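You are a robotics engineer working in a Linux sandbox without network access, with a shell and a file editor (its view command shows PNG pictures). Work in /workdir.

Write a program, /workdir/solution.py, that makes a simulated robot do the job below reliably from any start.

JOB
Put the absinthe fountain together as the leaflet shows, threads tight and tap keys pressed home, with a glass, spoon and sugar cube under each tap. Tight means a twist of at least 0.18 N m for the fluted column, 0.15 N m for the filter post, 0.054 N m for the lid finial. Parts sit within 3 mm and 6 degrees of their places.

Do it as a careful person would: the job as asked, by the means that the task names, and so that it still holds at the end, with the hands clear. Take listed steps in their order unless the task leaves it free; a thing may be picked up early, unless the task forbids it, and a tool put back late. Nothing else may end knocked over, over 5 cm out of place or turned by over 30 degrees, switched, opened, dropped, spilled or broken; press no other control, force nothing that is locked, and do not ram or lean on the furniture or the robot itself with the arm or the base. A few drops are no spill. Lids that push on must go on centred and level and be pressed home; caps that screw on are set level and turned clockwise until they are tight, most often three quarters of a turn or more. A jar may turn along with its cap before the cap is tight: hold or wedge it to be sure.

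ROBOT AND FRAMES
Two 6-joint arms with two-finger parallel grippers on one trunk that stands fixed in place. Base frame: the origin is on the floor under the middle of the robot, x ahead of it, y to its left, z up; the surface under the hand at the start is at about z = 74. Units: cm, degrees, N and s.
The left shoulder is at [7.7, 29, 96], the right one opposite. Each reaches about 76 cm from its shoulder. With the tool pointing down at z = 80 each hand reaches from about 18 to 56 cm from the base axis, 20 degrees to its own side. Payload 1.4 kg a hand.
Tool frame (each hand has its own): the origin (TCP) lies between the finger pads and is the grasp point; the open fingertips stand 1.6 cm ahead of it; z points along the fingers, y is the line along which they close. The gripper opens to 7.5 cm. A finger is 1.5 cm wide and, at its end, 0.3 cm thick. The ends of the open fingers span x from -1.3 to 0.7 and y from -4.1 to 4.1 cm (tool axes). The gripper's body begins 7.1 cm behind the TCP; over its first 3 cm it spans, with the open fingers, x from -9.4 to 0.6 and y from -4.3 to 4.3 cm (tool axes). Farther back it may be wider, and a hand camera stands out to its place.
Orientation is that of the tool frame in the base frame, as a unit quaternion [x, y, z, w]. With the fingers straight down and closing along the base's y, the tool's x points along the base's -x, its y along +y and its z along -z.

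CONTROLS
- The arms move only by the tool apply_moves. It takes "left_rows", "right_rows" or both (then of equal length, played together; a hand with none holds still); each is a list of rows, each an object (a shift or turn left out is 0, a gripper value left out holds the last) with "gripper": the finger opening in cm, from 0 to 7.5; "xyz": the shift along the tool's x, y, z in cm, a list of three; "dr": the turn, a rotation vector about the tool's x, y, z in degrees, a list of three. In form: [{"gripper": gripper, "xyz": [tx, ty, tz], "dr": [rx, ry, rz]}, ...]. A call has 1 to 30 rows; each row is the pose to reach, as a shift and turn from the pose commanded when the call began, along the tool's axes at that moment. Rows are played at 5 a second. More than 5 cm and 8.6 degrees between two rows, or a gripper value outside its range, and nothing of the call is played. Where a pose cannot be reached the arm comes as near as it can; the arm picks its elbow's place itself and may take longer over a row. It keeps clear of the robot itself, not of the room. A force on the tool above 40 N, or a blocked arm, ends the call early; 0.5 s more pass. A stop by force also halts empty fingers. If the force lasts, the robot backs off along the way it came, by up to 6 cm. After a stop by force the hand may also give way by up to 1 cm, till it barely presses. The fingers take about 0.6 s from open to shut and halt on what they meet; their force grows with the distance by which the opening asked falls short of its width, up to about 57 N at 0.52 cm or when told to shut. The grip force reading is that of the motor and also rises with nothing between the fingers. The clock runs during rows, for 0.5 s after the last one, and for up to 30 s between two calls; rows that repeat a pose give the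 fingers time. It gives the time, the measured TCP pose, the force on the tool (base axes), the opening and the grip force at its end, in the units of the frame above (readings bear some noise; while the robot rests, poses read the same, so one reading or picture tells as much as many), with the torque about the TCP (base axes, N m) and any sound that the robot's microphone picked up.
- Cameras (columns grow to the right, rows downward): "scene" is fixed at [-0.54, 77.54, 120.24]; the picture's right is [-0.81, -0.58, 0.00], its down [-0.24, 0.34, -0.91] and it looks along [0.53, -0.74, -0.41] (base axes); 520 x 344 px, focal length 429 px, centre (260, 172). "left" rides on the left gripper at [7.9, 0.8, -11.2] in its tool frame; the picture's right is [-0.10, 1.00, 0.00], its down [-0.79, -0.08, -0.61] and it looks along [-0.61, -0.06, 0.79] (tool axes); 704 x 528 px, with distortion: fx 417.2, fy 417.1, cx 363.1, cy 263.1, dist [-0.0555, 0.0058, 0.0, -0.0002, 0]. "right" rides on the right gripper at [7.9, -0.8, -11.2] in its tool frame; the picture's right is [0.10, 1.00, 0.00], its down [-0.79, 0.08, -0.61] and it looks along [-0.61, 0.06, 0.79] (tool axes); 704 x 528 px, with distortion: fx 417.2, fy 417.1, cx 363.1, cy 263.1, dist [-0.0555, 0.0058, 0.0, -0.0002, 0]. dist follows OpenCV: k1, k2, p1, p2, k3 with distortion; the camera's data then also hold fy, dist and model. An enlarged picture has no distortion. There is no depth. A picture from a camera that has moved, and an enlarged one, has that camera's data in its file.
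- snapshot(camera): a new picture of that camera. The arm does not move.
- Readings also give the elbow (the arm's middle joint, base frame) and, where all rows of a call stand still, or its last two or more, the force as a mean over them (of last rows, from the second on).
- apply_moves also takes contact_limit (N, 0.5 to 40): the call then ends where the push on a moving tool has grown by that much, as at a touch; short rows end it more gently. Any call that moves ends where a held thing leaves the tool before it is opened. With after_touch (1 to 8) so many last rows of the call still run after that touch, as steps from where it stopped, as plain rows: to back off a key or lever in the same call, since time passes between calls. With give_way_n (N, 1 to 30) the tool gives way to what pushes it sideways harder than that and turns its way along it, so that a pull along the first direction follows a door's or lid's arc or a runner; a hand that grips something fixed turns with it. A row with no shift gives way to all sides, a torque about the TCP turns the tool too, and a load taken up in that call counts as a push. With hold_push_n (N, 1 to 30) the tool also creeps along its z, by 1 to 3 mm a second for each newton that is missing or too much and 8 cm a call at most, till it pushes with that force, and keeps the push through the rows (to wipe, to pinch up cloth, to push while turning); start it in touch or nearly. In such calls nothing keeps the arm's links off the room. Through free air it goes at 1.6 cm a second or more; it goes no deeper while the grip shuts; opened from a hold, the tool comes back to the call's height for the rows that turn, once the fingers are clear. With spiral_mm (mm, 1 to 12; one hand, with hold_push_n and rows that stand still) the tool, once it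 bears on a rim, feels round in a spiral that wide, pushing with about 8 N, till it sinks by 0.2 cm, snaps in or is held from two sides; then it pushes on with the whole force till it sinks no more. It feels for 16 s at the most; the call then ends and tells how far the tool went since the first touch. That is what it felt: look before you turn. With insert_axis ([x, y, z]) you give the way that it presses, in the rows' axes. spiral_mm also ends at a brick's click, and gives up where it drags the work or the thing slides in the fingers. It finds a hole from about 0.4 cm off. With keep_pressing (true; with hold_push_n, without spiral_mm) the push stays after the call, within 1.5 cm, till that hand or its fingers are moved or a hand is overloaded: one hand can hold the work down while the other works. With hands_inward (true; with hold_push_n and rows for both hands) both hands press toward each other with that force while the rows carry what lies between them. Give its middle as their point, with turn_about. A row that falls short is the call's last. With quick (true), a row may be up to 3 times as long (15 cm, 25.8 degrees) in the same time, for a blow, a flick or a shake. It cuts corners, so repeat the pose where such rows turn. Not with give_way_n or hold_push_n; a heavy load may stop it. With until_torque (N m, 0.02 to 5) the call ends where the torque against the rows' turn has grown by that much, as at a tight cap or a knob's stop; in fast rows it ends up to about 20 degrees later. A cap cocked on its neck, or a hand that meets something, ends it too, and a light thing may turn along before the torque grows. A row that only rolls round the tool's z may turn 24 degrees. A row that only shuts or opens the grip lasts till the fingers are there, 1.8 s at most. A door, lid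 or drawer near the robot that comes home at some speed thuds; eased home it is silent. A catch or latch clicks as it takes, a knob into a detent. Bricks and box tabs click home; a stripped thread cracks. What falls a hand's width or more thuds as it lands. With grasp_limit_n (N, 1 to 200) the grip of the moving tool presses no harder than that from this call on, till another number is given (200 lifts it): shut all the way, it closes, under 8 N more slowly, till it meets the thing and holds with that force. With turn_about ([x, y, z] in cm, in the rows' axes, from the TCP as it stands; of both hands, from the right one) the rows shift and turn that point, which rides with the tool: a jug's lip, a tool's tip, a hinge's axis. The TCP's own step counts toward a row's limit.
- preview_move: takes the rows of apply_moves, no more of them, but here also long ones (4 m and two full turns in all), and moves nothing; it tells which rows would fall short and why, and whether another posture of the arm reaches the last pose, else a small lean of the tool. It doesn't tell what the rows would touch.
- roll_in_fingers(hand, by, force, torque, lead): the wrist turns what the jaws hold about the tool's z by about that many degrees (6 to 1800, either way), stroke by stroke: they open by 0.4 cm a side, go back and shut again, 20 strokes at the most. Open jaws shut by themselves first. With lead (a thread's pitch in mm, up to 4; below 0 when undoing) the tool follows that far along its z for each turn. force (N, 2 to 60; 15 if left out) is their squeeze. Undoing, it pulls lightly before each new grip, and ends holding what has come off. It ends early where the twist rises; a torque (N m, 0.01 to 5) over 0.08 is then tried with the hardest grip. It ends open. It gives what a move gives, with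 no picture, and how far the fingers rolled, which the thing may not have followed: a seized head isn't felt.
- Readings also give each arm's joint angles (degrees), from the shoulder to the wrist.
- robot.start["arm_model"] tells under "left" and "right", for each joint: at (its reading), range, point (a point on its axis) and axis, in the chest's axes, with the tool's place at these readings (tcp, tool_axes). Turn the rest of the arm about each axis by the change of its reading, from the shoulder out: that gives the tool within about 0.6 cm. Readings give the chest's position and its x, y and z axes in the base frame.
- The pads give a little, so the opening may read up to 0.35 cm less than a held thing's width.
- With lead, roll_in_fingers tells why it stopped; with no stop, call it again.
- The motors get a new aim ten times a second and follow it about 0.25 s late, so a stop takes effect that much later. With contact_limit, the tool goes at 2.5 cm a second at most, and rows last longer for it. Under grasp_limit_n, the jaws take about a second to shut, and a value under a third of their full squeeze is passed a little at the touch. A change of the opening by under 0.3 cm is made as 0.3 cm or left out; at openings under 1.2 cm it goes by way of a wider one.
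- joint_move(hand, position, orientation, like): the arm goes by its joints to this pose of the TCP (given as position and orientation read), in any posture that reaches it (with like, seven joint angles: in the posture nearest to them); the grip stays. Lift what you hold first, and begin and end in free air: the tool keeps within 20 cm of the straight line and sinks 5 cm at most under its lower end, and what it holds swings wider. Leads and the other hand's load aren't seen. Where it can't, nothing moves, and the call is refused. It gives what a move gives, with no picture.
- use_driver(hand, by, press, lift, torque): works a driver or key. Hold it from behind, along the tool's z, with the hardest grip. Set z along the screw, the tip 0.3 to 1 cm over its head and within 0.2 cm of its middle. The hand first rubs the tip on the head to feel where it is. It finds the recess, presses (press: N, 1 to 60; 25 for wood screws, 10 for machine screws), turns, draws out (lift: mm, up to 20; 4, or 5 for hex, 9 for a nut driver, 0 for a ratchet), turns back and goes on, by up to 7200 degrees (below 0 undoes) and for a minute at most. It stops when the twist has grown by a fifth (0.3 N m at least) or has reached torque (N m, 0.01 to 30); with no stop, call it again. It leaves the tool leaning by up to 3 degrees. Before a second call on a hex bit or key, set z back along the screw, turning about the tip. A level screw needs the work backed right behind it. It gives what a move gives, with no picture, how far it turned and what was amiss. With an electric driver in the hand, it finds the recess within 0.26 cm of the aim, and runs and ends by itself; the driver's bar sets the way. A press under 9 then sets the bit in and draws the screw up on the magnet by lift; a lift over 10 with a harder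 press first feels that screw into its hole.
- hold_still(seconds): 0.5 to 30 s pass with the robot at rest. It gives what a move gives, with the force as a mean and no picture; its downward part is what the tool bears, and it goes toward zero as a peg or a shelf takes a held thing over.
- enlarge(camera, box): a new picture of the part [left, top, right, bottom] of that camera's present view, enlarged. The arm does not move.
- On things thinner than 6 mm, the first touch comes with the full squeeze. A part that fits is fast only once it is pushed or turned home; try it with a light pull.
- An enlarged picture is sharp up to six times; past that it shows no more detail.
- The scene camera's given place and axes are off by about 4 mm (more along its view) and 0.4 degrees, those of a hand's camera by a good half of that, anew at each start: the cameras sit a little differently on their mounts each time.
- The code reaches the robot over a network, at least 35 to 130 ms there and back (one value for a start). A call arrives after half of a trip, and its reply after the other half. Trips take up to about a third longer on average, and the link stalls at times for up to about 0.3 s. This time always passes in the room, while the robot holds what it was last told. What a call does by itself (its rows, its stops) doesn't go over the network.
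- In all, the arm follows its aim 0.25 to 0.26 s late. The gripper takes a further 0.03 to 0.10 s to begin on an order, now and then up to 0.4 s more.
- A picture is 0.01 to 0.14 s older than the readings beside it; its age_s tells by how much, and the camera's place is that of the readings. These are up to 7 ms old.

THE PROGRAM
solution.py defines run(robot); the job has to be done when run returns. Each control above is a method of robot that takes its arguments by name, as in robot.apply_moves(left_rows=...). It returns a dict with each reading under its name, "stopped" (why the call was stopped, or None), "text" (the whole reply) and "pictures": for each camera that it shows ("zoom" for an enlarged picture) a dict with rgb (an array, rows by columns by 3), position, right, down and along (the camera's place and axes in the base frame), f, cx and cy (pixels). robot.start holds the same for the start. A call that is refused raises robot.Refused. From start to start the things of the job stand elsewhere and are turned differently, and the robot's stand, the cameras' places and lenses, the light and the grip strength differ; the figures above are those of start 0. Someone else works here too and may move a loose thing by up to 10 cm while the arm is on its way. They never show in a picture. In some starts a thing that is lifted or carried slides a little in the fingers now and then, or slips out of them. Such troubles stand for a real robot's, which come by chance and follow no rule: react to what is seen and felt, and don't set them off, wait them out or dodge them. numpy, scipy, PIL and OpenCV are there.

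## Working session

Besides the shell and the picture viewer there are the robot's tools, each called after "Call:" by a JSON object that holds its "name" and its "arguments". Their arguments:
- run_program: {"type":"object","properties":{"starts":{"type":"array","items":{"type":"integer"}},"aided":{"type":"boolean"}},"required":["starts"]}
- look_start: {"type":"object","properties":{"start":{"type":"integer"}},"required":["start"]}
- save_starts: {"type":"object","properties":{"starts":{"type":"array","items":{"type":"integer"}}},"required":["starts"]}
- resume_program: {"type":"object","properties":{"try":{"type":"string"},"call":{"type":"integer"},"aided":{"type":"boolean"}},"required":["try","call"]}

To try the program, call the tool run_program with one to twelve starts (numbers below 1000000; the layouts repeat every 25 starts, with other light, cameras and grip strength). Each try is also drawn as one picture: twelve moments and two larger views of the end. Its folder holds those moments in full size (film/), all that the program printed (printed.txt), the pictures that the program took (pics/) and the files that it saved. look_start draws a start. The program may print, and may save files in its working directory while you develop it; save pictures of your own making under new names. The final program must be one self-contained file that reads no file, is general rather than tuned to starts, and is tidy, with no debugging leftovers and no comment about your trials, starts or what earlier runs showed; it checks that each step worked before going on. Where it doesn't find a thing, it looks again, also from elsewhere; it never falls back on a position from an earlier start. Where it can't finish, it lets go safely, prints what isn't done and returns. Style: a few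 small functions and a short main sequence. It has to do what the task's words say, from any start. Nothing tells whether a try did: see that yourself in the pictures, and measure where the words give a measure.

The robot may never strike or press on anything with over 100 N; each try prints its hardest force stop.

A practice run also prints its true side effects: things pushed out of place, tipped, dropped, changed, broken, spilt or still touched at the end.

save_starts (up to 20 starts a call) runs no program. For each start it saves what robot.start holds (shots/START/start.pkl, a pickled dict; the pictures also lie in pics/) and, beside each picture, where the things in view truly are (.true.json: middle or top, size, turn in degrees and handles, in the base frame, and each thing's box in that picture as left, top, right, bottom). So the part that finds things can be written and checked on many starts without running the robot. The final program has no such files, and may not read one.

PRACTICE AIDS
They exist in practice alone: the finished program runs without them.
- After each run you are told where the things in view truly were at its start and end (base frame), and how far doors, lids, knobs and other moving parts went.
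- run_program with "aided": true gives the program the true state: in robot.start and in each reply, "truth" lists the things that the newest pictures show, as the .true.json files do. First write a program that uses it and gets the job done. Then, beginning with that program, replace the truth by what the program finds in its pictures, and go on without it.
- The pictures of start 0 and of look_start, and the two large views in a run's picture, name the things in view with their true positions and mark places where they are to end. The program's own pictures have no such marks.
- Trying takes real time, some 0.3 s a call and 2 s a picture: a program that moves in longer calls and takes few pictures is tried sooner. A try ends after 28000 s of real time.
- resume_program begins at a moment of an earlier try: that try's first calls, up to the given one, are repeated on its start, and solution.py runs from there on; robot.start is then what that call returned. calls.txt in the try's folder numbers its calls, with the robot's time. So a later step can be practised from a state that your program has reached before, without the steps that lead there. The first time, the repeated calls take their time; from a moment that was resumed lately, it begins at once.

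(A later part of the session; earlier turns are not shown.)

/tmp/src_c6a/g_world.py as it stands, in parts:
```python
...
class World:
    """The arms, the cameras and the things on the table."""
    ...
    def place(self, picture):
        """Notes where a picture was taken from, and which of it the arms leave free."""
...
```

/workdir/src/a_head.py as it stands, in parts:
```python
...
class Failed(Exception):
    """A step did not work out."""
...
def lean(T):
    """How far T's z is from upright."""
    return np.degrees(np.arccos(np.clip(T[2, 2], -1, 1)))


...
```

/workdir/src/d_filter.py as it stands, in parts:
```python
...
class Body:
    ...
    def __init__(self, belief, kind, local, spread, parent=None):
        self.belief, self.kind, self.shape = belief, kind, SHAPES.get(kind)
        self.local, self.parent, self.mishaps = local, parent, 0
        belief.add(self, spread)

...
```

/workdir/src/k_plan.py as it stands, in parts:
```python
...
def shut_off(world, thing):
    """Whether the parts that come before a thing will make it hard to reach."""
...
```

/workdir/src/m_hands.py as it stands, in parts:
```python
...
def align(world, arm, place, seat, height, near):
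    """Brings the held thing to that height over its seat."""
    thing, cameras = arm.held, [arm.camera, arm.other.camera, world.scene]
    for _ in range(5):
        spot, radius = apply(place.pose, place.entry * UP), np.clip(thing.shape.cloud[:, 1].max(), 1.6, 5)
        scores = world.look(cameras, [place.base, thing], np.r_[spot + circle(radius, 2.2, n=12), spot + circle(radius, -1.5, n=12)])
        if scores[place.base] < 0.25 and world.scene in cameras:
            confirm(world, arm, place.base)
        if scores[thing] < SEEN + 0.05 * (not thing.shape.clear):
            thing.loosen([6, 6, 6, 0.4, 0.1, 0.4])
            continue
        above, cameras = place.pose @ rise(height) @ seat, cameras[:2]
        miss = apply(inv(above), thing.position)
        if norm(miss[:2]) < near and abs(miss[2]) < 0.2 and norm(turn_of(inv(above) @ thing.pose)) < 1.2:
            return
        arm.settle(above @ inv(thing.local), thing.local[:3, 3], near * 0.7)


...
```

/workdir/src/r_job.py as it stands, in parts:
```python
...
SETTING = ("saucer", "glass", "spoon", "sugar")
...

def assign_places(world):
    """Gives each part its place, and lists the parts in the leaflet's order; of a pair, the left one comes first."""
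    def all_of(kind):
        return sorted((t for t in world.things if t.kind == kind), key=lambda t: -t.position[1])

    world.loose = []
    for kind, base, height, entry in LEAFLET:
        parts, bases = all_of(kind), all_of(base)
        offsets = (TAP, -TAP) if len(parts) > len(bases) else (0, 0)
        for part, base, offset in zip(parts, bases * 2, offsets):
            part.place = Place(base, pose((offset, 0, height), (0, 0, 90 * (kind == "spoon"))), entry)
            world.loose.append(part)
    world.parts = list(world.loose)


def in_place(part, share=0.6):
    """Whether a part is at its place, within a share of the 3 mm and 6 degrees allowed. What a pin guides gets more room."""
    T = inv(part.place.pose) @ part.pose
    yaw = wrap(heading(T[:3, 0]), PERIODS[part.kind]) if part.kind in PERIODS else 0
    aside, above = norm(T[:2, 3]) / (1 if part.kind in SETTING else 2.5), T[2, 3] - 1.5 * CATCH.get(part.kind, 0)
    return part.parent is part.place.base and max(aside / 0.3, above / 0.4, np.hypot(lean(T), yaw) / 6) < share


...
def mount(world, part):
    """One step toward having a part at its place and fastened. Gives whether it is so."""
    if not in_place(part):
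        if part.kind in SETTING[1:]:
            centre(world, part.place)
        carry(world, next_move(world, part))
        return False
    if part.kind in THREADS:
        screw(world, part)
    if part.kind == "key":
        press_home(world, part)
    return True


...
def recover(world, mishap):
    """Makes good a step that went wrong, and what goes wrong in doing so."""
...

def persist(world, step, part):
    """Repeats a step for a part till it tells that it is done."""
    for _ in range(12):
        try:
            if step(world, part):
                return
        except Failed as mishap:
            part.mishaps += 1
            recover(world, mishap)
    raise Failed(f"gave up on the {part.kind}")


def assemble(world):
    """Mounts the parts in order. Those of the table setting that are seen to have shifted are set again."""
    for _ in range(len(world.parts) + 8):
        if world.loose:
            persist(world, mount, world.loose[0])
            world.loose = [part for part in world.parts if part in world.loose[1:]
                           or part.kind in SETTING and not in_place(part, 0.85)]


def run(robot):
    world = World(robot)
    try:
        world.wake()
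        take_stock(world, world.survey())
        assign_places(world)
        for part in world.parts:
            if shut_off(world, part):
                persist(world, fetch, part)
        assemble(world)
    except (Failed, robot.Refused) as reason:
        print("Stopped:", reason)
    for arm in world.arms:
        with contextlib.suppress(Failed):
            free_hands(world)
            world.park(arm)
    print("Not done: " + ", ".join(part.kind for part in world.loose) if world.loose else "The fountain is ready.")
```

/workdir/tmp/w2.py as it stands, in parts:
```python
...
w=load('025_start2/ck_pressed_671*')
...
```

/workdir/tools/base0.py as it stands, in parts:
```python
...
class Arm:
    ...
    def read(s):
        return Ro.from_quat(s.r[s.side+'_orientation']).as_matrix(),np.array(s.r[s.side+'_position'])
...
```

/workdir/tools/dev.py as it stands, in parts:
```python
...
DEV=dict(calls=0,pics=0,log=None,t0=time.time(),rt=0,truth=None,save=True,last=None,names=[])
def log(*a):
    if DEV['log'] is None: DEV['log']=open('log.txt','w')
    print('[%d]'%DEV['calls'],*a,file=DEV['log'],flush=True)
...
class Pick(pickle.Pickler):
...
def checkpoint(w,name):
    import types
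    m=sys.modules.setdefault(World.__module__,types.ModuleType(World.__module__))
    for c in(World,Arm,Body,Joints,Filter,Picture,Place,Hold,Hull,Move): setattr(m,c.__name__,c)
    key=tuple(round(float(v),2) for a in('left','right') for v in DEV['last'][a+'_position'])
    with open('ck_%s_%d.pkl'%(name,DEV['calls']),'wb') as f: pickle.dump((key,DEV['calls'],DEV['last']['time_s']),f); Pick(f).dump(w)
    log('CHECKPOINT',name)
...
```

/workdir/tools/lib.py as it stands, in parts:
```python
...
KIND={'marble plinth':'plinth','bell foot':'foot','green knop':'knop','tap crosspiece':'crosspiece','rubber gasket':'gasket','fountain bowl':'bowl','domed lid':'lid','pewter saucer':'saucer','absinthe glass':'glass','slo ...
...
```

```bash
cd /workdir; cat tools/dev.py tools/trace.py tools/brief.sh tools/build.py tools/lib.py tools/off.py tools/ck.py
```

```text
exec(open('/workdir/tools/lib.py').read())
import traceback, io
DEV=dict(calls=0,pics=0,log=None,t0=time.time(),rt=0,truth=None,save=True,last=None,names=[])
def log(*a):
    if DEV['log'] is None: DEV['log']=open('log.txt','w')
    print('[%d]'%DEV['calls'],*a,file=DEV['log'],flush=True)
class Rec:
    def __init__(s,robot): s.r=robot; s.start=robot.start; s.Refused=robot.Refused
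    def __getattr__(s,n):
        def f(**k):
            t=time.time()
            try: r=getattr(s.r,n)(**k)
            finally: DEV['calls']+=1; DEV['rt']+=time.time()-t
            if 'truth' in r: DEV['truth']=r['truth']['things'] if isinstance(r['truth'],dict) else r['truth']
            if n in('snapshot','enlarge'):
                DEV['pics']+=1
                for t in DEV['truth'] or []:
                    if t['name'] not in KIND or t['name'] in DEV['names']: log('  TRUTH',t['name'],t['centre'],t['size'],t['yaw'],t['tilt'],t['foot_top_z'])
            else:
                DEV['last']=r
                for line in r['text'].splitlines():
                    if any(w in line.lower() for w in('sound','heard','click','thud','crack','stopp','out of reach','leant')): log('TEXT',line)
            return r
        return f
class Pick(pickle.Pickler):
    def persistent_id(s,o):
        if isinstance(o,Shape): return ([k for k,v in SHAPES.items() if v is o]+['none'])[0]
        if isinstance(o,Rec): return 'robot'
class Unp(pickle.Unpickler):
    def persistent_load(s,k): return s.robot if k=='robot' else SHAPES.get(k)
    def find_class(s,m,n): return globals()[n] if n in ('World','Arm','Body','Joints','Filter','Picture','Place','Hold','Hull','Move') else super().find_class(m,n)
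def checkpoint(w,name):
    import types
    m=sys.modules.setdefault(World.__module__,types.ModuleType(World.__module__))
    for c in(World,Arm,Body,Joints,Filter,Picture,Place,Hold,Hull,Move): setattr(m,c.__name__,c)
    key=tuple(round(float(v),2) for a in('left','right') for v in DEV['last'][a+'_position'])
    with open('ck_%s_%d.pkl'%(name,DEV['calls']),'wb') as f: pickle.dump((key,DEV['calls'],DEV['last']['time_s']),f); Pick(f).dump(w)
    log('CHECKPOINT',name)
def patch(w):
    w.unseen.shape=UNSEEN
    if not hasattr(w,'parts'):
        for t in w.things: t.mishaps=0
        for a in w.arms: a.hold=None
        w.parts=[t for k,*_ in LEAFLET for t in sorted(w.things,key=lambda t:(t in w.loose,w.loose.index(t) if t in w.loose else 0)) if t.kind==k]
    return w
def resume(robot):
    key=np.array([v for a in('left','right') for v in robot.start.get(a+'_position',[0]*3)])
    for p in sorted(glob.glob('/workdir/runs/*/ck_*.pkl'),reverse=True):
        with open(p,'rb') as f:
            k,n,t=pickle.load(f)
            if abs(key-k).max()<.05:
                u=Unp(f); u.robot=robot; w=patch(u.load()); DEV['calls']=n; DEV['last']=robot.start; print('resumed',p[14:]); return w
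    raise SystemExit('no checkpoint')
def mark(w,name):
    r=w.robot.hold_still(seconds=.5)
    for a in w.arms: a.sense(r)
    checkpoint(w,name)
_measure=World.measure
def measure(w,picture,thing,*a,**k):
    before=inv(picture.camera.pose)@thing.pose
    fit=_measure(w,picture,thing,*a,**k)
    if not hasattr(picture,'free') and DEV['save']:
        if not hasattr(picture,'im'): picture.im=bgr(picture); picture.n=DEV['calls']; picture.fits=[]
        bl=w.blockers(picture.camera,thing)
        px=visible_edges(picture,thing.shape,fit.pose,bl)[0]
        for u in px: cv2.circle(picture.im,tuple((u*16).astype(int)),22,(0,255,0) if fit.used else (0,0,255),-1,cv2.LINE_AA,4)
        os.makedirs('ov',exist_ok=True); cv2.imwrite('ov/%04d.jpg'%picture.n,picture.im)
        d=apply(fit.pose,thing.shape.middle)-apply(before,thing.shape.middle)
        log('  see',picture.camera.kind,thing.kind,'%.2f n=%d'%(fit.score,fit.count),'shift',d,'turn %.1f'%norm(fit.twist[:3]))
        picture.fits.append((thing.kind,fit.pose,fit.score,[(t.kind,inv(picture.camera.pose)@t.pose) for t in w.things if t is not thing],[T for s,T in bl[-11:]]))
        with open('ov/%04d.pkl'%picture.n,'wb') as f: pickle.dump(dict(f=picture.f,centre=picture.centre,warp=picture.warp,cam=picture.camera.kind,pose=picture.camera.pose,fits=picture.fits,jpg=cv2.imencode('.jpg',picture.rgb,[1,95])[1]),f)
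    return fit
World.measure=measure
def traced(name,show=lambda *a,**k:''):
    owner,attr=(globals()[name.split('.')[0]],name.split('.')[1]) if '.' in name else (None,name)
    f=getattr(owner,attr) if owner else globals()[attr]
    def g(*a,**k):
        try: r=f(*a,**k)
        except Failed as e: log(attr,'FAILED',e); raise
        log(attr,show(r,*a,**k)); return r
    setattr(owner,attr,g) if owner else globals().__setitem__(attr,g)
def miss(arm,goal): return 'miss %s %.1fdeg'%(arm.tool.pose[:3,3]-goal[:3,3],norm(turn_of(inv(goal)@arm.tool.pose)))
traced('Arm.slide',lambda r,arm,goal,*a,**k:'%s %s %s F%s'%(arm.name,miss(arm,goal),a,np.array(r[arm.name+'_ft_force'])))
traced('Arm.travel',lambda r,arm,goal,*a,**k:'%s to %s %s'%(arm.name,goal[:3,3],miss(arm,goal)))
traced('Arm.grip',lambda r,arm,*a,**k:'%s %s -> %.2f %.1fN'%(arm.name,a,arm.opening,DEV['last'][arm.name+'_grasp_force']))
for _f in sorted(glob.glob('/workdir/tools/trace*.py')): exec(open(_f).read())
def begin(robot):
    robot=Rec(robot)
    if robot.start.get('time_s',1)>0: return resume(robot)
    w=World(robot); w.wake(); pics=w.survey(); take_stock(w,pics)
    r=robot.hold_still(seconds=.5)
    for a in w.arms: a.sense(r)
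    assign_places(w)
    checkpoint(w,'stock'); return w
def guard(f):
    def run(robot):
        try: f(begin(robot))
        except Failed as e: print('FAILED',e); log(traceback.format_exc())
        print('calls',DEV['calls'],'pics',DEV['pics'],'real %.0f robot %.0f'%(time.time()-DEV['t0'],DEV['rt']))
    return run
def whole(w):
    if DEV['calls']<70 and not getattr(w,'fetched',0):
        for part in w.parts:
            if shut_off(w,part): persist(w,fetch,part); log('FETCHED',part.kind)
        w.fetched=1
    assemble(w)
    for arm in w.arms: w.park(arm)
    print('END',[t.kind for t in w.loose]); mark(w,'end')
def get(w,kind): return [t for t in w.things if t.kind==kind][0]
traced('lower',lambda r,arm,place,seat,h,*a:'to %.2f %s got %.2f lateral %s'%(h,a,r,(inv(place.pose@seat)@arm.held.pose)[:2,3]))
traced('feel_round',lambda r,arm,place,seat,rad:'%.2f got %.2f lateral %s'%(rad,height_over(place,seat,arm.held),(inv(place.pose@seat)@arm.held.pose)[:2,3]))
traced('align',lambda r,w,arm,place,seat,h,near:'%s'%untwist(inv(place.pose@rise(h)@seat)@arm.held.pose))
def show(p): return 'NONE' if p is None else '%s %s %s pitch %.0f merit %.1f to %s'%(p.thing.kind,p.arm.name,p.hold.use,np.degrees(np.arcsin(-p.hold.pose[2,2])),p.merit,'goal' if p.place is p.thing.place else p.place.pose[:3,3])
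traced('next_move',lambda r,*a,**k:show(r))
traced('carry',lambda r,w,m:'%s off %s'%(m.thing.kind,untwist(inv(m.place.pose)@m.thing.pose)))
traced('plan_strokes',lambda r,w,t:'%s pitch %.0f arc %s'%(r[0].name,np.degrees(np.arcsin(-r[1].pose[2,2])),r[2][[0,-1]]))
traced('stroke',lambda r,arm,t,*a,**k:'Tz %d h %.3f'%(r,height_over(t.place,np.eye(4),t)))
traced('find_again',lambda r,w,t:'%s at %s lean %.0f'%(t.kind,t.position,lean(t.pose)))
traced('Space.detour',lambda r,sp,a,b,need,s:'need %s %s'%(need,r and len(r)))
_pick=pick
def pick(w,m):
    b=m.arm.bias.copy(); g=Arm.glide; st={}
    def glide(s,*a):
        st['b']=s.bias.copy(); g(s,*a)
    Arm.glide=glide
    try: _pick(w,m)
    finally: Arm.glide=g
    arm=m.arm; d=(arm.bias-st['b']); d=d+np.clip(d*7/3,-.21,.21); L=levers(arm.side,arm.tool.angles,apply(arm.held.local,arm.held.shape.middle))@UP/100/STIFFNESS
    log('weight',m.thing.kind,'%.2f'%(WEIGHTS.get(m.thing.kind,0)+(L*d/DEAD_BAND**2).sum()/(L*L/DEAD_BAND**2).sum()),'in hand off',untwist(m.grip@m.thing.local))
_recover=recover
def recover(w,mishap):
    log('MISHAP',mishap,''.join(traceback.format_tb(mishap.__traceback__)).count('File') and [f.name for f in traceback.extract_tb(mishap.__traceback__) if f.name!='g'])
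    _recover(w,mishap)
_mount=mount
def mount(w,part):
    r=_mount(w,part)
    if not r or part.kind in THREADS or part.kind=='key':
        if r: log('off',part.kind,untwist(inv(part.place.pose)@part.pose))
        was=w.loose; w.loose=was[1:] if r else was; mark(w,part.kind+'done'*bool(r)); w.loose=was
    return r
#!/bin/bash
# brief.sh RUN [from] [to]
awk -F'[][]' -v a=${2:-0} -v b=${3:-99999} '$2>=a && $2<=b' runs/$1/log.txt | grep -E "MISHAP|FETCHED|next_move|off |weight|lower|feel|carry |TEXT h|TEXT.*(reach|leant|force|left the)|FAILED|strokes|stroke |find_again|press|CHECK" | grep -v "^ " | cut -c1-130 | sed -E 's/lower to //; s/lateral //; s/^\[[0-9]+\] stroke Tz ([-0-9.]+) h ([-0-9.]+)[0-9]/\1:\2/; s/\(([0-9]\.[0-9]{2})[0-9]+/(\1/; s/  +/ /g' | paste -sd'|' | sed 's/CHECKPOINT \([a-z]*\)|/CK \1\n/g'
import glob,sys
def source(dev=True):
    return ''.join(open(f).read() for f in sorted(glob.glob('/workdir/src/[a-y]_*.py')))
if __name__=='__main__':
    s=source()
    for f in sys.argv[1:]: s+='\n\n'+open(f).read()
    open('/workdir/solution.py','w').write(s); compile(s,'solution.py','exec'); print(len(s.splitlines()),'lines')
import sys,pickle,json,time,glob,os
sys.path.insert(0,'/workdir/tools')
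for _f in sorted(glob.glob('/workdir/src/[a-y]_*.py')): exec(compile(open(_f).read(),_f,'exec'))
from rect import hcat,vcat
np.set_printoptions(precision=2,suppress=True,linewidth=200)
def overlay(im,picture,shape,T,blockers=(),col=(0,0,255),sc=1):
    px,_,_=visible_edges(picture,shape,T,blockers)
    for u in px: cv2.circle(im,tuple((((u+.5)*sc-.5)*16).astype(int)),8,col,-1,cv2.LINE_AA,4)
    return px
def bgr(p,sc=1,g=1.3): return cv2.resize(np.clip(p.rgb[:,:,::-1]*g,0,255).astype(np.uint8),None,fx=sc,fy=sc,interpolation=cv2.INTER_CUBIC if sc>=1 else cv2.INTER_AREA)
def campose(c):
    T=np.eye(4); T[:3,:3]=Rotation.from_matrix(np.c_[c['right'],c['down'],c['along']]).as_matrix(); T[:3,3]=c['position']; return T
KIND={'marble plinth':'plinth','bell foot':'foot','green knop':'knop','tap crosspiece':'crosspiece','rubber gasket':'gasket','fountain bowl':'bowl','domed lid':'lid','pewter saucer':'saucer','absinthe glass':'glass','slotted spoon':'spoon','sugar cube':'sugar','fluted column':'column'}
def truth(s):
    out={}
    for c in['scene','left','right']:
        for t in json.load(open(f'/workdir/shots/{s}/pics/000_{c}.true.json'))['things']:
            if t['name'] in KIND:
                T=pose(t['centre'][:2]+[t['foot_top_z'][0]],(0,0,t['yaw']))
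                if 'spoon' in t['name']: T=T@pose((-2.78,0,0))
                out[str(t['centre'])]=(KIND[t['name']],T)
    return list(out.values())
def scatter(x,y,xl,yl,w=260,h=260,grid=.5,title=''):
    im=np.full((h,w,3),255,np.uint8); X=lambda v:int((v-xl[0])/(xl[1]-xl[0])*w); Y=lambda v:int(h-(v-yl[0])/(yl[1]-yl[0])*h)
    for g in np.arange(-40,41)*grid:
        c=(0,0,0) if g==0 else (215,215,215); cv2.line(im,(X(g),0),(X(g),h),c); cv2.line(im,(0,Y(g)),(w,Y(g)),c)
    for a,b in zip(x,y): cv2.circle(im,(X(a),Y(b)),2,(200,0,0),-1)
    cv2.putText(im,title,(3,12),0,.4,(0,0,200)); cv2.rectangle(im,(0,0),(w-1,h-1),(0,0,0)); return im
exec(open('/workdir/tools/lib.py').read())
def load(path):
    d=pickle.load(open(path,'rb'))
    class R: start=d['start']
    w=World(R); cams={'left':w.arms[0].camera,'right':w.arms[1].camera,'scene':w.scene}; pics=[]
    for k,data,post in d['pics']:
        p=Picture(data,cams[k]); p.postures=post; pics.append(p)
    return w,pics
SURVEYS={int(p.split('start')[1].split('/')[0]):p for p in sorted(glob.glob('/workdir/runs/*/survey.pkl'))}
exec(open('/workdir/tools/dev.py').read())
DEV['log']=sys.stdout
def load(pat):
    p=sorted(glob.glob('/workdir/runs/'+pat))[-1]
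    with open(p,'rb') as f:
        pickle.load(f); u=Unp(f); u.robot=None; return patch(u.load())
```

```bash
cd /workdir; cp -r src /tmp/src_c7a; python3 - <<'E'
import re
def sub(f,a,b):
    s=open(f).read(); assert a in s,(f,a); open(f,'w').write(s.replace(a,b))
sub('src/m_hands.py','''        if scores[place.base] < 0.25 and world.scene in cameras:
''','''        if scores[place.base] < 0.25 and world.scene in cameras and place.base.kind in ("plinth", *SETTING):
''')
sub('src/r_job.py','''def persist(world, step, part):
    """Repeats a step for a part till it tells that it is done."""
    for _ in range(12):
        try:
            if step(world, part):
                return
        except Failed as mishap:
            part.mishaps += 1
            recover(world, mishap)
    raise Failed(f"gave up on the {part.kind}")


def assemble(world):
    """Mounts the parts in order. Those of the table setting that are seen to have shifted are set again."""
    for _ in range(len(world.parts) + 8):
        if world.loose:
            persist(world, mount, world.loose[0])
            world.loose = [part for part in world.parts if part in world.loose[1:]
                           or part.kind in SETTING and not in_place(part, 0.85)]
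''','''def attempt(world, step, part):
    """Takes one step for a part, and makes good what goes wrong. Gives what the step tells."""
    part.steps += 1
    if part.steps > 16:
        raise Failed(f"gave up on the {part.kind}")
    try:
        return step(world, part)
    except Failed as mishap:
        part.mishaps += 1
        recover(world, mishap)


def assemble(world):
    """Mounts the parts in order. Those of the table setting that are seen to have shifted are set again."""
    for part in world.parts:
        while shut_off(world, part) and not attempt(world, fetch, part):
            pass
    while world.loose:
        if attempt(world, mount, world.loose[0]):
            del world.loose[0]
        world.loose = [part for part in world.parts if part in world.loose or part.kind in SETTING and not in_place(part, 0.95)]
''')
sub('src/r_job.py','''        for part in world.parts:
            if shut_off(world, part):
                persist(world, fetch, part)
        assemble(world)
''','''        assemble(world)
''')
sub('src/r_job.py','''    if not in_place(part):
''','''    if not in_place(part, min(0.55 + 0.05 * part.steps, 0.9)):
''')
sub('src/r_job.py','def in_place(part, share=0.6):','def in_place(part, share):')
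sub('src/d_filter.py','self.local, self.parent, self.mishaps = local, parent, 0','self.local, self.parent, self.steps, self.mishaps = local, parent, 0, 0')
sub('src/r_job.py','''    for part in world.parts:
        while shut_off(world, part) and not attempt(world, fetch, part):
            pass
    while world.loose:''','''    while world.loose:''')
sub('src/r_job.py','''def assemble(world):''','''def clear_ways(world):
    """Moves the parts that the rising fountain would shut off."""
    for part in world.parts:
        while shut_off(world, part) and not attempt(world, fetch, part):
            pass


def assemble(world):''')
sub('src/r_job.py','''        assign_places(world)
        assemble(world)''','''        assign_places(world)
        clear_ways(world)
        assemble(world)''')
sub('tools/dev.py','''        for part in w.parts:
            if shut_off(w,part): persist(w,fetch,part); log('FETCHED',part.kind)
''','''        clear_ways(w); log('FETCHED')
''')
sub('tools/dev.py','''    w.unseen.shape=UNSEEN
''','''    w.unseen.shape=UNSEEN
    for t in w.things: t.steps=getattr(t,'steps',0)
''')
E
cat tmp/det.py; cat tools/fake.py; cat tmp/w2.py; cat solution.py; free -m; ls runs/*/survey.pkl | wc -l; du -sh runs; df -h /workdir | tail -1
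```

```text
exec(open('/workdir/tools/off.py').read())
import sys
for s in map(int,sys.argv[1:]):
    w,pics=load(SURVEYS[s]); t=time.time()
    take_stock(w,pics[:20]); tr=truth(s%25); out=''
    pl=w.things[0].pose; T0=[T for k,T in tr if k=='plinth'][0]; 
    if abs(wrap(heading(pl[:,0])-heading(T0[:,0])))>90: T0=T0@spin(180)
    C=T0@inv(pl)
    for th in w.things[1:]:
        d=[norm((T[:3,3]-apply(C,th.position))[:2]) for k,T in tr if k==th.kind]
        out+=' %s %.2f%s'%(th.kind[:5],th.fit,'/%.1f'%min(d) if d else '')
    print(s,'%.0fs'%(time.time()-t),out)
    pickle.dump([(t.kind,t.pose) for t in w.things],open(f'tmp/det{s}.pkl','wb'))
    ims=[]
    for th in w.things:
        if th.kind in('plinth','saucer','knop','sugar','gasket'): continue
        for p in pics[:20]: w.place(p)
        c=apply(th.pose,th.shape.middle); v=best_views(pics[:20],th.shape,th.pose,1)
        if not v: continue
        p=v[0]; u=p.project(apply(inv(p.pose),c)); r=min(300,int(th.shape.radius*1.25*p.f/norm(p.pose[:3,3]-c))); sc=130/(2*r)
        im=bgr(p,sc); overlay(im,p,th.shape,inv(p.pose)@th.pose,sc=sc); ims.append(cv2.getRectSubPix(im,(130,130),tuple(map(float,u*sc))))
    cv2.imwrite(f'tmp/det{s}.png',vcat([hcat(ims[:8]),hcat(ims[8:])]))
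# offline stand-ins: arms jump along planned routes, nothing is measured
exec(open('/workdir/tools/ck.py').read())
def jump(arm,q,opening=None):
    arm.tool.sense(arm.tool.reading_for(q)); arm.tool.sense(arm.tool.reading_for(q))
    if opening is not None: arm.opening=opening
def travel(arm,goal,opening=None,speed=4.):
    sp=Space(arm,opening); t=time.time(); q=arm.solve(goal)
    try: out,rest=sp.route(goal,speed)
    except Failed as e:
        print('  ROUTE FAILED',arm.name,e,'from',arm.tool.pose[:3,3],arm.tool.angles,'to',goal[:3,3],q)
        if q is not None: print('  exits goal',[(round(c),round(float(r),1)) for c,_,r in sp.exits(goal,q,4,sp.openings[-1])],'start',[(round(c),round(float(r),1)) for c,_,r in sp.exits(arm.tool.pose,arm.tool.angles,4,sp.openings[0])])
        raise
    jump(arm,rest[-1],opening)
Arm.travel=travel
def fake_carry(w,move):
    thing, arm, place = move.thing, move.arm, move.place
    goal = place.pose @ move.pose @ move.grip
    tools = [rise(place.entry) @ goal, goal, thing.pose @ move.grip]
    watch(w, arm, apply(place.pose, place.entry * UP), tools + [move.hold.away(T) for T in tools])
    T=thing.pose@move.grip; arm.travel(move.hold.away(T),move.hold.opening); lift=lift_of(thing)
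    thing.parent,thing.local=arm.tool,inv(move.grip); arm.held=thing; jump(arm,arm.solve(rise(lift)@T),move.hold.width)
    arm.travel(rise(place.entry+.5 if place.base else 2)@goal)
    arm.held=None; thing.parent,thing.local=place.base,place.seat; jump(arm,arm.solve(move.hold.away(goal)),min(WIDE,move.hold.width+.9))
exec(open('/workdir/tools/fake.py').read())
w=load('025_start2/ck_pressed_671*')
traced('Space.detour',lambda r,sp,a,b,need,s:'need %s %s'%(need,r and len(r)))
for th in list(w.loose):
    for n in range(4):
        t=time.time(); m=next_move(w,th); t1=time.time()
        if m is None: break
        fake_carry(w,m); print('  plan %.1fs route %.1fs'%(t1-t,time.time()-t1))
        if m.place is th.place: break
    w.loose.remove(th)
exec(open('/workdir/tools/dev.py').read())
run=guard(whole)
               total        used        free      shared  buff/cache   available
Mem:            3984         262        3809          13          73        3722
Swap:              0           0           0
20
2.0G	runs
/dev/vda        252G  3.5G   78G   5% /
```

```bash
cd /workdir; cat >> tools/trace.py <<'E'
_survey=World.survey
def survey(w,*a):
    pics=_survey(w,*a)
    if w.things and w.robot is not None:
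        import types
        m=sys.modules.setdefault(World.__module__,types.ModuleType(World.__module__))
        for c in(World,Arm,Body,Joints,Filter,Picture,Place,Hold,Hull,Move): setattr(m,c.__name__,c)
        with open('again_%d.pkl'%DEV['calls'],'wb') as f: Pick(f).dump((w,pics))
        log('survey',len(pics))
    return pics
World.survey=survey
def log_truth():
    for t in DEV['truth'] or []: log('  TRUTH',t['name'],t['centre'],t['yaw'],t['tilt'],t['foot_top_z'])
_recover2=recover
def recover(w,mishap):
    log_truth(); _recover2(w,mishap)
E
python3 - <<'E'
s=open('/workdir/tools/dev.py').read()
s=s.replace("""                for t in DEV['truth'] or []:
                    if t['name'] not in KIND or t['name'] in DEV['names']: log('  TRUTH',t['name'],t['centre'],t['size'],t['yaw'],t['tilt'],t['foot_top_z'])
""","")
s=s.replace("""        print('calls',DEV['calls'],'pics',DEV['pics'],'real %.0f robot %.0f'%(time.time()-DEV['t0'],DEV['rt']))""","""        import resource
        print('calls',DEV['calls'],'pics',DEV['pics'],'real %.0f robot %.0f cpu %.0f mem %.0f'%(time.time()-DEV['t0'],DEV['rt'],time.process_time(),resource.getrusage(0).ru_maxrss/1e3))""")
s=s.replace("""    assign_places(w)
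    checkpoint(w,'stock')""","""    assign_places(w); log('stock',[(t.kind,np.round(t.position,1).tolist(),round(lean(t.pose))) for t in w.things])
    checkpoint(w,'stock')""")
open('/workdir/tools/dev.py','w').write(s)
E
python3 -c "exec(open('/workdir/tools/dev.py').read()); print('ok')"
```

```text
ok
```

Call:
{"name": "run_program", "arguments": {"starts": [0,1,3,6], "aided": true}}

```text
start 0: the program ran to its end; ended at 1199 s after 631 calls; force stops 0; side effects: none; picture: runs/034_start0/film.png
truly, at the start (base frame, cm): marble plinth middle [54.0, 7.0, 76.5], turned -90.0 degrees; bell foot middle [43.0, 9.7, 75.1], turned 174.0 degrees; green knop middle [65.6, 1.1, 74.8], turned 30.0 degrees; tap crosspiece middle [33.5, 8.0, 75.5], turned 76.0 degrees; rubber gasket middle [42.3, -1.2, 75.6], turned -101.0 degrees; fountain bowl middle [69.8, 25.1, 78.5], turned 88.0 degrees; domed lid middle [48.4, 39.9, 76.2], turned 90.0 degrees; pewter saucer middle [37.9, -9.8, 74.7], turned 92.0 degrees; absinthe glass middle [61.0, -21.5, 79.2], turned 178.0 degrees; slotted spoon middle [34.7, -26.3, 75.6], turned -86.0 degrees; sugar cube middle [44.7, 15.4, 74.7], turned 108.0 degrees; pewter saucer middle [70.6, -23.9, 74.7], turned -114.0 degrees; absinthe glass middle [68.4, -6.5, 79.2], turned 103.0 degrees; slotted spoon middle [40.1, -25.9, 75.6], turned -86.0 degrees; sugar cube middle [66.1, 11.7, 74.7], turned -121.0 degrees; fluted column middle [37.0, 41.2, 84.6], turned -90.0 degrees
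truly, at the end (base frame, cm): marble plinth middle [54.0, 7.0, 76.5], turned -90.0 degrees; bell foot middle [54.0, 6.9, 76.7], turned 169.0 degrees; tap crosspiece middle [54.0, 7.0, 91.7], turned 85.0 degrees; fountain bowl middle [54.0, 6.9, 98.2], turned 57.0 degrees; domed lid middle [53.9, 7.0, 104.2], turned 52.0 degrees; pewter saucer middle [37.9, -9.8, 74.7], turned 92.0 degrees; absinthe glass middle [41.3, 7.6, 79.2], turned -174.0 degrees; slotted spoon middle [34.7, -26.3, 75.6], turned -86.0 degrees; sugar cube middle [44.7, 15.4, 74.7], turned 108.0 degrees; absinthe glass middle [53.1, -14.7, 79.2], turned 86.0 degrees; sugar cube middle [33.1, -14.9, 74.7], turned -150.0 degrees; fluted column middle [54.0, 7.0, 86.6], turned -150.0 degrees; filter post middle [54.0, 7.0, 98.0], turned 157.0 degrees; lid finial middle [31.3, 13.8, 74.9], turned 35.0 degrees; tap key middle [44.6, 21.1, 74.7], turned 125.0 degrees; tap key middle [31.9, 37.9, 74.7], turned -7.0 degrees
Trouble: a place is out of reach
Trouble: the finial may have rolled
Trouble: found no free way
Trouble: found no free way
Trouble: found no free way
FAILED found no free way
calls 631 pics 178 real 1748 robot 1599 cpu 124 mem 452

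start 1: the program ran to its end; ended at 1203 s after 595 calls; force stops 0; side effects: none; picture: runs/034_start1/film.png
truly, at the start (base frame, cm): marble plinth middle [59.9, -19.1, 76.5], turned -91.0 degrees; bell foot middle [41.9, -8.3, 75.1], turned 126.0 degrees; green knop middle [38.5, 0.8, 74.8], turned 65.0 degrees; tap crosspiece middle [30.1, -18.1, 75.5], turned -79.0 degrees; rubber gasket middle [47.9, -16.9, 75.6], turned -63.0 degrees; fountain bowl middle [66.0, 6.6, 78.5], turned -66.0 degrees; domed lid middle [46.4, 14.4, 76.2], turned 23.0 degrees; pewter saucer middle [43.8, -39.3, 74.7], turned -3.0 degrees; absinthe glass middle [44.2, -29.6, 79.2], turned -125.0 degrees; slotted spoon middle [30.8, -42.3, 75.6], turned -90.0 degrees; sugar cube middle [30.8, -52.3, 74.7], turned -141.0 degrees; pewter saucer middle [50.8, -51.4, 74.7], turned -124.0 degrees; absinthe glass middle [59.0, -41.9, 79.2], turned 1.0 degrees; slotted spoon middle [36.2, -42.3, 75.6], turned -90.0 degrees; sugar cube middle [46.2, -22.6, 74.7], turned 127.0 degrees; fluted column middle [32.0, 21.2, 84.6], turned -90.0 degrees
truly, at the end (base frame, cm): marble plinth middle [60.0, -19.1, 76.5], turned -91.0 degrees; bell foot middle [59.9, -19.1, 76.7], turned 104.0 degrees; green knop middle [59.9, -19.1, 89.4], turned 34.0 degrees; tap crosspiece middle [59.9, -19.1, 91.7], turned -91.0 degrees; fountain bowl middle [59.9, -19.2, 98.2], turned -96.0 degrees; domed lid middle [59.9, -19.2, 104.2], turned -35.0 degrees; pewter saucer middle [43.8, -39.3, 74.7], turned -3.0 degrees; absinthe glass middle [44.2, -29.6, 79.2], turned -125.0 degrees; slotted spoon middle [30.8, -42.3, 75.6], turned -90.0 degrees; sugar cube middle [30.8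, -52.3, 74.7], turned -141.0 degrees; pewter saucer middle [50.8, -51.4, 74.7], turned -124.0 degrees; absinthe glass middle [59.0, -41.9, 79.2], turned 1.0 degrees; slotted spoon middle [36.2, -42.3, 75.6], turned -90.0 degrees; fluted column middle [60.0, -19.1, 86.6], turned -167.0 degrees; filter post middle [60.0, -19.1, 98.0], turned -65.0 degrees; lid finial middle [59.9, -19.2, 107.1], turned 173.0 degrees
Trouble: found no way to move the key
Trouble: found no way to move the key
Trouble: found no way to move the key
Trouble: found no way to move the key
Trouble: found no way to move the key
Trouble: found no way to move the key
Trouble: found no way to move the key
Trouble: found no way to move the key
Trouble: found no way to move the key
Trouble: found no way to move the key
Trouble: found no way to move the key
Trouble: found no way to move the key
Trouble: found no way to move the key
Trouble: found no way to move the key
Trouble: found no way to move the key
Trouble: found no way to move the key
FAILED gave up on the key
calls 595 pics 162 real 2021 robot 1934 cpu 70 mem 442

start 3: the program ran to its end; ended at 1312 s after 663 calls; force stops 0; side effects: none; picture: runs/034_start3/film.png
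truly, at the start (base frame, cm): marble plinth middle [48.2, -2.8, 76.5], turned -84.0 degrees; bell foot middle [46.9, 18.9, 75.1], turned 115.0 degrees; green knop middle [37.3, 8.5, 74.8], turned 140.0 degrees; tap crosspiece middle [31.0, -3.0, 75.5], turned -90.0 degrees; rubber gasket middle [36.9, -10.0, 75.6], turned -86.0 degrees; fountain bowl middle [58.2, 22.5, 78.5], turned 175.0 degrees; domed lid middle [42.3, 30.0, 76.2], turned -173.0 degrees; pewter saucer middle [45.2, -38.7, 74.7], turned -1.0 degrees; absinthe glass middle [61.9, -31.1, 79.2], turned 45.0 degrees; slotted spoon middle [28.6, -35.5, 75.6], turned -90.0 degrees; sugar cube middle [38.1, -21.0, 74.7], turned -87.0 degrees; pewter saucer middle [48.4, -23.5, 74.7], turned -174.0 degrees; absinthe glass middle [62.3, -9.1, 79.2], turned -130.0 degrees; slotted spoon middle [34.0, -35.5, 75.6], turned -90.0 degrees; sugar cube middle [66.8, -17.3, 74.7], turned -28.0 degrees; fluted column middle [30.6, 30.5, 84.6], turned -94.0 degrees
truly, at the end (base frame, cm): marble plinth middle [48.3, -2.8, 76.5], turned -84.0 degrees; bell foot middle [48.3, -2.8, 76.7], turned 91.0 degrees; green knop middle [48.3, -2.9, 89.4], turned 123.0 degrees; tap crosspiece middle [48.3, -2.8, 91.7], turned -86.0 degrees; rubber gasket middle [48.4, -2.9, 93.4], turned -65.0 degrees; fountain bowl middle [48.3, -3.0, 98.2], turned 146.0 degrees; domed lid middle [48.4, -3.0, 104.2], turned 164.0 degrees; pewter saucer middle [45.2, -38.7, 74.7], turned -1.0 degrees; absinthe glass middle [61.9, -31.1, 79.2], turned 45.0 degrees; slotted spoon middle [28.6, -35.5, 75.6], turned -90.0 degrees; sugar cube middle [38.1, -21.0, 74.7], turned -87.0 degrees; pewter saucer middle [48.4, -23.5, 74.7], turned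 -174.0 degrees; absinthe glass middle [62.3, -9.1, 79.2], turned -130.0 degrees; slotted spoon middle [34.0, -35.5, 75.6], turned -90.0 degrees; sugar cube middle [66.8, -17.3, 74.7], turned -28.0 degrees; fluted column middle [48.3, -2.8, 86.6], turned -101.0 degrees
Trouble: the key may have rolled
Trouble: found no free way
Trouble: found no free way
Trouble: found no free way
FAILED found no free way
calls 663 pics 189 real 2134 robot 2038 cpu 75 mem 451

start 6: the program ran to its end; ended at 136 s after 65 calls; force stops 0; side effects: af taps is still touched; picture: runs/034_start6/film.png
truly, at the start (base frame, cm): marble plinth middle [39.0, -8.0, 76.5], turned -90.0 degrees; bell foot middle [31.6, 13.6, 75.1], turned -83.0 degrees; green knop middle [57.2, -0.5, 74.8], turned -147.0 degrees; tap crosspiece middle [17.7, -5.6, 75.5], turned -93.0 degrees; rubber gasket middle [26.7, -19.6, 75.6], turned -76.0 degrees; fountain bowl middle [65.0, 11.9, 78.5], turned -97.0 degrees; domed lid middle [47.0, 22.3, 76.2], turned -71.0 degrees; pewter saucer middle [44.5, -44.0, 74.7], turned 0.0 degrees; absinthe glass middle [52.5, -15.9, 79.2], turned 117.0 degrees; slotted spoon middle [20.6, -37.1, 75.6], turned -94.0 degrees; sugar cube middle [49.0, -30.7, 74.7], turned 58.0 degrees; pewter saucer middle [33.4, -42.6, 74.7], turned -97.0 degrees; absinthe glass middle [40.8, -29.8, 79.2], turned -26.0 degrees; slotted spoon middle [25.9, -37.4, 75.6], turned -94.0 degrees; sugar cube middle [31.1, -29.9, 74.7], turned -135.0 degrees; fluted column middle [20.9, 26.2, 84.6], turned -79.0 degrees
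truly, at the end (base frame, cm): marble plinth middle [39.0, -8.0, 76.5], turned -90.0 degrees; bell foot middle [31.6, 13.6, 75.1], turned -83.0 degrees; green knop middle [57.2, -0.5, 74.8], turned -147.0 degrees; tap crosspiece middle [17.7, -5.4, 77.6], turned -94.0 degrees; rubber gasket middle [26.7, -19.6, 75.6], turned -76.0 degrees; fountain bowl middle [65.0, 11.9, 78.5], turned -97.0 degrees; domed lid middle [47.0, 22.3, 76.2], turned -71.0 degrees; pewter saucer middle [44.5, -44.0, 74.7], turned 0.0 degrees; absinthe glass middle [52.5, -15.9, 79.2], turned 117.0 degrees; slotted spoon middle [20.6, -37.1, 75.6], turned -94.0 degrees; sugar cube middle [49.0, -30.7, 74.7], turned 58.0 degrees; pewter saucer middle [33.4, -42.6, 74.7], turned -97.0 degrees; absinthe glass middle [40.8, -29.8, 79.2], turned -26.0 degrees; slotted spoon middle [25.9, -37.4, 75.6], turned -94.0 degrees; sugar cube middle [31.1, -29.9, 74.7], turned -135.0 degrees; fluted column middle [20.9, 26.2, 84.6], turned -79.0 degrees
Trouble: the arm fell short
Trouble: the arm fell short
Trouble: the arm fell short
Trouble: the arm fell short
FAILED the arm fell short
calls 65 pics 25 real 182 robot 130 cpu 32 mem 442
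```

```bash
cd /workdir
tools/brief.sh 034_start0 | cut -c1-900
```

```text
[48] CK stock
[48] next_move sugar left fit pitch 46 merit -1.8 to [ 32. -14. 74.]|[59] weight sugar -0.67 in hand off [1.3 0.28 0.13 0.04 0.02 0. ]|[67] carry sugar off [ 0.11 -0.08 0.83 0.04 -0.34 0.08]|[67] FETCHED|[67] next_move foot right fit pitch 55 merit -0.0 to goal|[80] weight foot 1.91 in hand off [-0.73 -0.36 0. 0.09 0.04 0.13]|[117] 2.70 () got 2.95 [-0.11 0.04]|[118] 0.00 (0.7, 0.4) got -0.03 [-0.13 -0.11]|[123] carry foot off [ 0.14 0.04 0. -0.08 0.07 0.14]|[124] CK foot
[124] next_move column left fit pitch 46 merit -0.1 to goal|[137] weight column 2.07 in hand off [-0.21 0.31 0.07 -0.07 -0.06 -0.04]|[146] 0.50 () got 1.00 [-0.16 0.37]|[147] feel_round 0.30 got 0.58 [-0.01 0. ]|[148] 0.50 () got 0.56 [-0.03 0.07]|[149] 0.50 (0.7, 0.4) got 0.50 [-0.05 0.07]|[154] carry column off [ 0.15 0.05 -0. 0.01 -0. 0.56]|[155] CK column
[155] plan_strokes left pitch 44 arc [312 174]|138:0.56|138:0.51|138:0.47|138:0.42|138:0.37|138:0.33|138:0.28|138:0.23|138:0.18|138:0.12|66:0.07|18:0.05|[215] off column [-0.09 0.14 -0. -0. -0.01 0.06]|[216] CK columndone
[216] next_move knop left fit pitch 44 merit -2.4 to goal|[225] slide FAILED a place is out of reach|[225] carry FAILED a place is out of reach|[225] MISHAP a place is out of reach ['attempt', 'mount', 'mount', 'carry', 'pick', 'pick', 'reach_for', 'settle', 'glide', 'glide|[228] next_move glass right fit pitch 26 merit -1.8 to [ 52. -14. 73.92]|[241] weight glass 1.45 in hand off [-0.36 -0.44 0.23 -0.02 -0.07 0. ]|[250] carry glass off [ 0.01 -0.15 -0. 0.15 0. 0.09]|[251] CK knop
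[251] next_move knop right fit pitch 46 merit -0.8 to goal|[262] weight knop 0.39 in hand off [-0.82 0.02 -0.34 0.12 0.06 0.24]|[281] 6.10 () got 6.31 [0.01 0.06]|[282] 0.00 (0.7, 0.4) got 0.02 [-0.03 0. ]|[287] carry knop off [-0.32 -0.35 -0. 0.02 -0.04 0.03]|[288] CK knop
[288] next_move crosspiece left fit pitch 51 merit -0.6 to goal|[300] weight crosspiece 1.95 in hand off [-0.44 0.88 -0.09 -0.09 -0.03 0.16]|[316] 4.50 () got 4.47 [0.03 0.02]|[317] 0.00 (0.7, 0.4) got 0.01 [ 0. -0.02]|[322] carry crosspiece off [-0.02 -0.06 0.22 -0.03 0.03 -0.01]|[323] CK crosspiece
[323] next_move gasket left fit pitch 51 merit -0.7 to goal|[334] weight gasket -0.35 in hand off [ 0.38 0.41 -0.16 -0.24 0.18 -0.18]|[363] 1.50 () got 1.44 [-0.04 0. ]|[364] 0.00 (0.7, 0.4) got -0.05 [-0.03 0.03]|[369] carry gasket off [ 0.03 0.03 -0. -0. 0.08 -0.01]|[370] CK gasket
[370] next_move bowl left fit pitch 36 merit -0.0 to goal|[381] weight bowl 1.89 in hand off [-2.15 0.03 0.33 -0.04 -0.26 0.02]|[396] 1.00 () got 1.23 [-0.02 0.01]|[397] 0.00 (0.7, 0.4) got 0.14 [-0.05 -0.01]|[402] carry bowl off [-0.05 0.09 0. -0.05 0.06 0.03]|[403] CK bowl
[403] next_move post left move pitch 18 merit -4.9 to [ 44. -12. 74.]|[419] weight post 1.50 in hand off [ 0.32 0.11 0.45 0.01 0.09 -0.11]|[428] carry post off [-0.01 0.1 -0. 0.14 -0.16 -0.01]|[429] CK post
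[429] next_move post left fit pitch 51 merit -0.5 to goal|[443] weight post 0.79 in hand off [ 0.96 -0.97 0.2 0.06 0.2 -0.09]|[447] 0.60 () got 0.68 [-0.03 0.22]|[448] 0.60 (0.7, 0.4) got 0.67 [-0.1 0.12]|[452] carry post off [ 0.17 -0.03 -0. -0.02 0.05 0.74]|[453] CK post
[453] plan_strokes left pitch 46 arc [294 192]|102:0.76|102:0.72|102:0.69|102:0.65|102:0.62|102:0.58|102:0.57|102:0.53|102:0.50|102:0.46|102:0.42|102:0.39|102:0.36|102:0.32|102:0.29|102:0.27|102:0.23|102:0.20|102:0.17|102:0.13|102:0.10|42:0.04|18:0.03|[550] off post [-0.21 -0.05 0. -0. -0.03 0.03]|[551] CK postdone
[551] next_move lid left fit pitch 42 merit -0.0 to goal|[563] weight lid 1.51 in hand off [-0.21 1.29 -0.01 -0.06 -0.02 -0.01]|[576] -0.10 () got 0.07 [ 0.05 -0. ]|[577] 0.00 (0.7, 0.4) got -0.04 [-0.06 0.01]|[582] carry lid off [ 0.43 0.19 0. -0. 0.04 0.03]|[583] CK lid
[583] next_move glass right fit pitch 22 merit -2.0 to [40. 8. 73.92]|[598] weight glass 1.43 in hand off [ 0.42 -0.34 0.04 -0.02 0.08 0.03]|[608] carry glass off [ 0.19 -0.13 -0. 0.13 0.13 0.09]|[609] CK finial
[609] next_move finial right grab pitch 51 merit -3.7 to [29.23 12.65 75.32]|[622] weight finial 0.52 in hand off [-1.54 -0.06 2.04 0.02 0.48 0.15]|[629] carry FAILED the finial may have rolled|[629] MISHAP the finial may have rolled ['attempt', 'mount', 'mount', 'carry', 'deliver']|[631] travel FAILED found no free way|[631] travel FAILED found no free way|[631] travel FAILED found no free way|[631] find_again FAILED found no free way|[631] travel FAILED found no free way|[631] travel FAILED found no free way|[631] travel FAILED found no free way|[631] find_again FAILED found no free way|[631] travel FAILED found no free way|[631] travel FAILED found no free way|[631] travel FAILED found no free way|[631] find_again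 FAILED found no free way|[631] travel FAILED found no free way|[631] travel FAILED found no free way|[631] travel FAILED found no free way|[631] find_again FAILED found no f
```

```bash
cd /workdir; cat runs/034_start6/log.txt | grep -v TRUTH | cut -c1-260 | tail -60
```

```text
    deliver(world, arm, place, move.pose)
    ~~~~~~~^^^^^^^^^^^^^^^^^^^^^^^^^^^^^^
  File "/workdir/src/m_hands.py", line 140, in deliver
    set_down(arm, place.pose @ seat)
    ~~~~~~~~^^^^^^^^^^^^^^^^^^^^^^^^
  File "/workdir/src/m_hands.py", line 131, in set_down
    arm.travel(rise(2) @ goal)
    ~~~~~~~~~~^^^^^^^^^^^^^^^^
  File "<string>", line 77, in g
  File "/workdir/src/f_motion.py", line 149, in travel
    self.follow(out + rest + rest[-1:], opening=opening)
    ~~~~~~~~~~~^^^^^^^^^^^^^^^^^^^^^^^^^^^^^^^^^^^^^^^^^
  File "/workdir/src/f_motion.py", line 104, in follow
    return self.play(commands, opening, **options)
           ~~~~~~~~~^^^^^^^^^^^^^^^^^^^^^^^^^^^^^^
  File "/workdir/src/f_motion.py", line 95, in play
    raise (Resisted if "torque grew" in why else Failed)(why)
<run_path>.Failed: the arm fell short

During handling of the above exception, another exception occurred:

Traceback (most recent call last):
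  File "<string>", line 96, in run
  File "<string>", line 103, in whole
  File "/workdir/src/r_job.py", line 113, in clear_ways
    while shut_off(world, part) and not attempt(world, fetch, part):
                                        ~~~~~~~^^^^^^^^^^^^^^^^^^^^
  File "/workdir/src/r_job.py", line 107, in attempt
    recover(world, mishap)
    ~~~~~~~^^^^^^^^^^^^^^^
  File "<string>", line 47, in recover
  File "<string>", line 24, in recover
  File "/workdir/src/r_job.py", line 95, in recover
    raise mishap
  File "/workdir/src/r_job.py", line 88, in recover
    free_hands(world)
    ~~~~~~~~~~^^^^^^^
  File "/workdir/src/r_job.py", line 70, in free_hands
    put_aside(world, arm)
    ~~~~~~~~~^^^^^^^^^^^^
  File "/workdir/src/m_hands.py", line 172, in put_aside
    deliver(world, arm, place, X @ hold.pose @ inv(arm.move.grip))
    ~~~~~~~^^^^^^^^^^^^^^^^^^^^^^^^^^^^^^^^^^^^^^^^^^^^^^^^^^^^^^^
  File "/workdir/src/m_hands.py", line 140, in deliver
    set_down(arm, place.pose @ seat)
    ~~~~~~~~^^^^^^^^^^^^^^^^^^^^^^^^
  File "/workdir/src/m_hands.py", line 131, in set_down
    arm.travel(rise(2) @ goal)
    ~~~~~~~~~~^^^^^^^^^^^^^^^^
  File "<string>", line 77, in g
  File "/workdir/src/f_motion.py", line 149, in travel
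    self.follow(out + rest + rest[-1:], opening=opening)
    ~~~~~~~~~~~^^^^^^^^^^^^^^^^^^^^^^^^^^^^^^^^^^^^^^^^^
  File "/workdir/src/f_motion.py", line 104, in follow
    return self.play(commands, opening, **options)
           ~~~~~~~~~^^^^^^^^^^^^^^^^^^^^^^^^^^^^^^
  File "/workdir/src/f_motion.py", line 95, in play
    raise (Resisted if "torque grew" in why else Failed)(why)
<run_path>.Failed: the arm fell short
```

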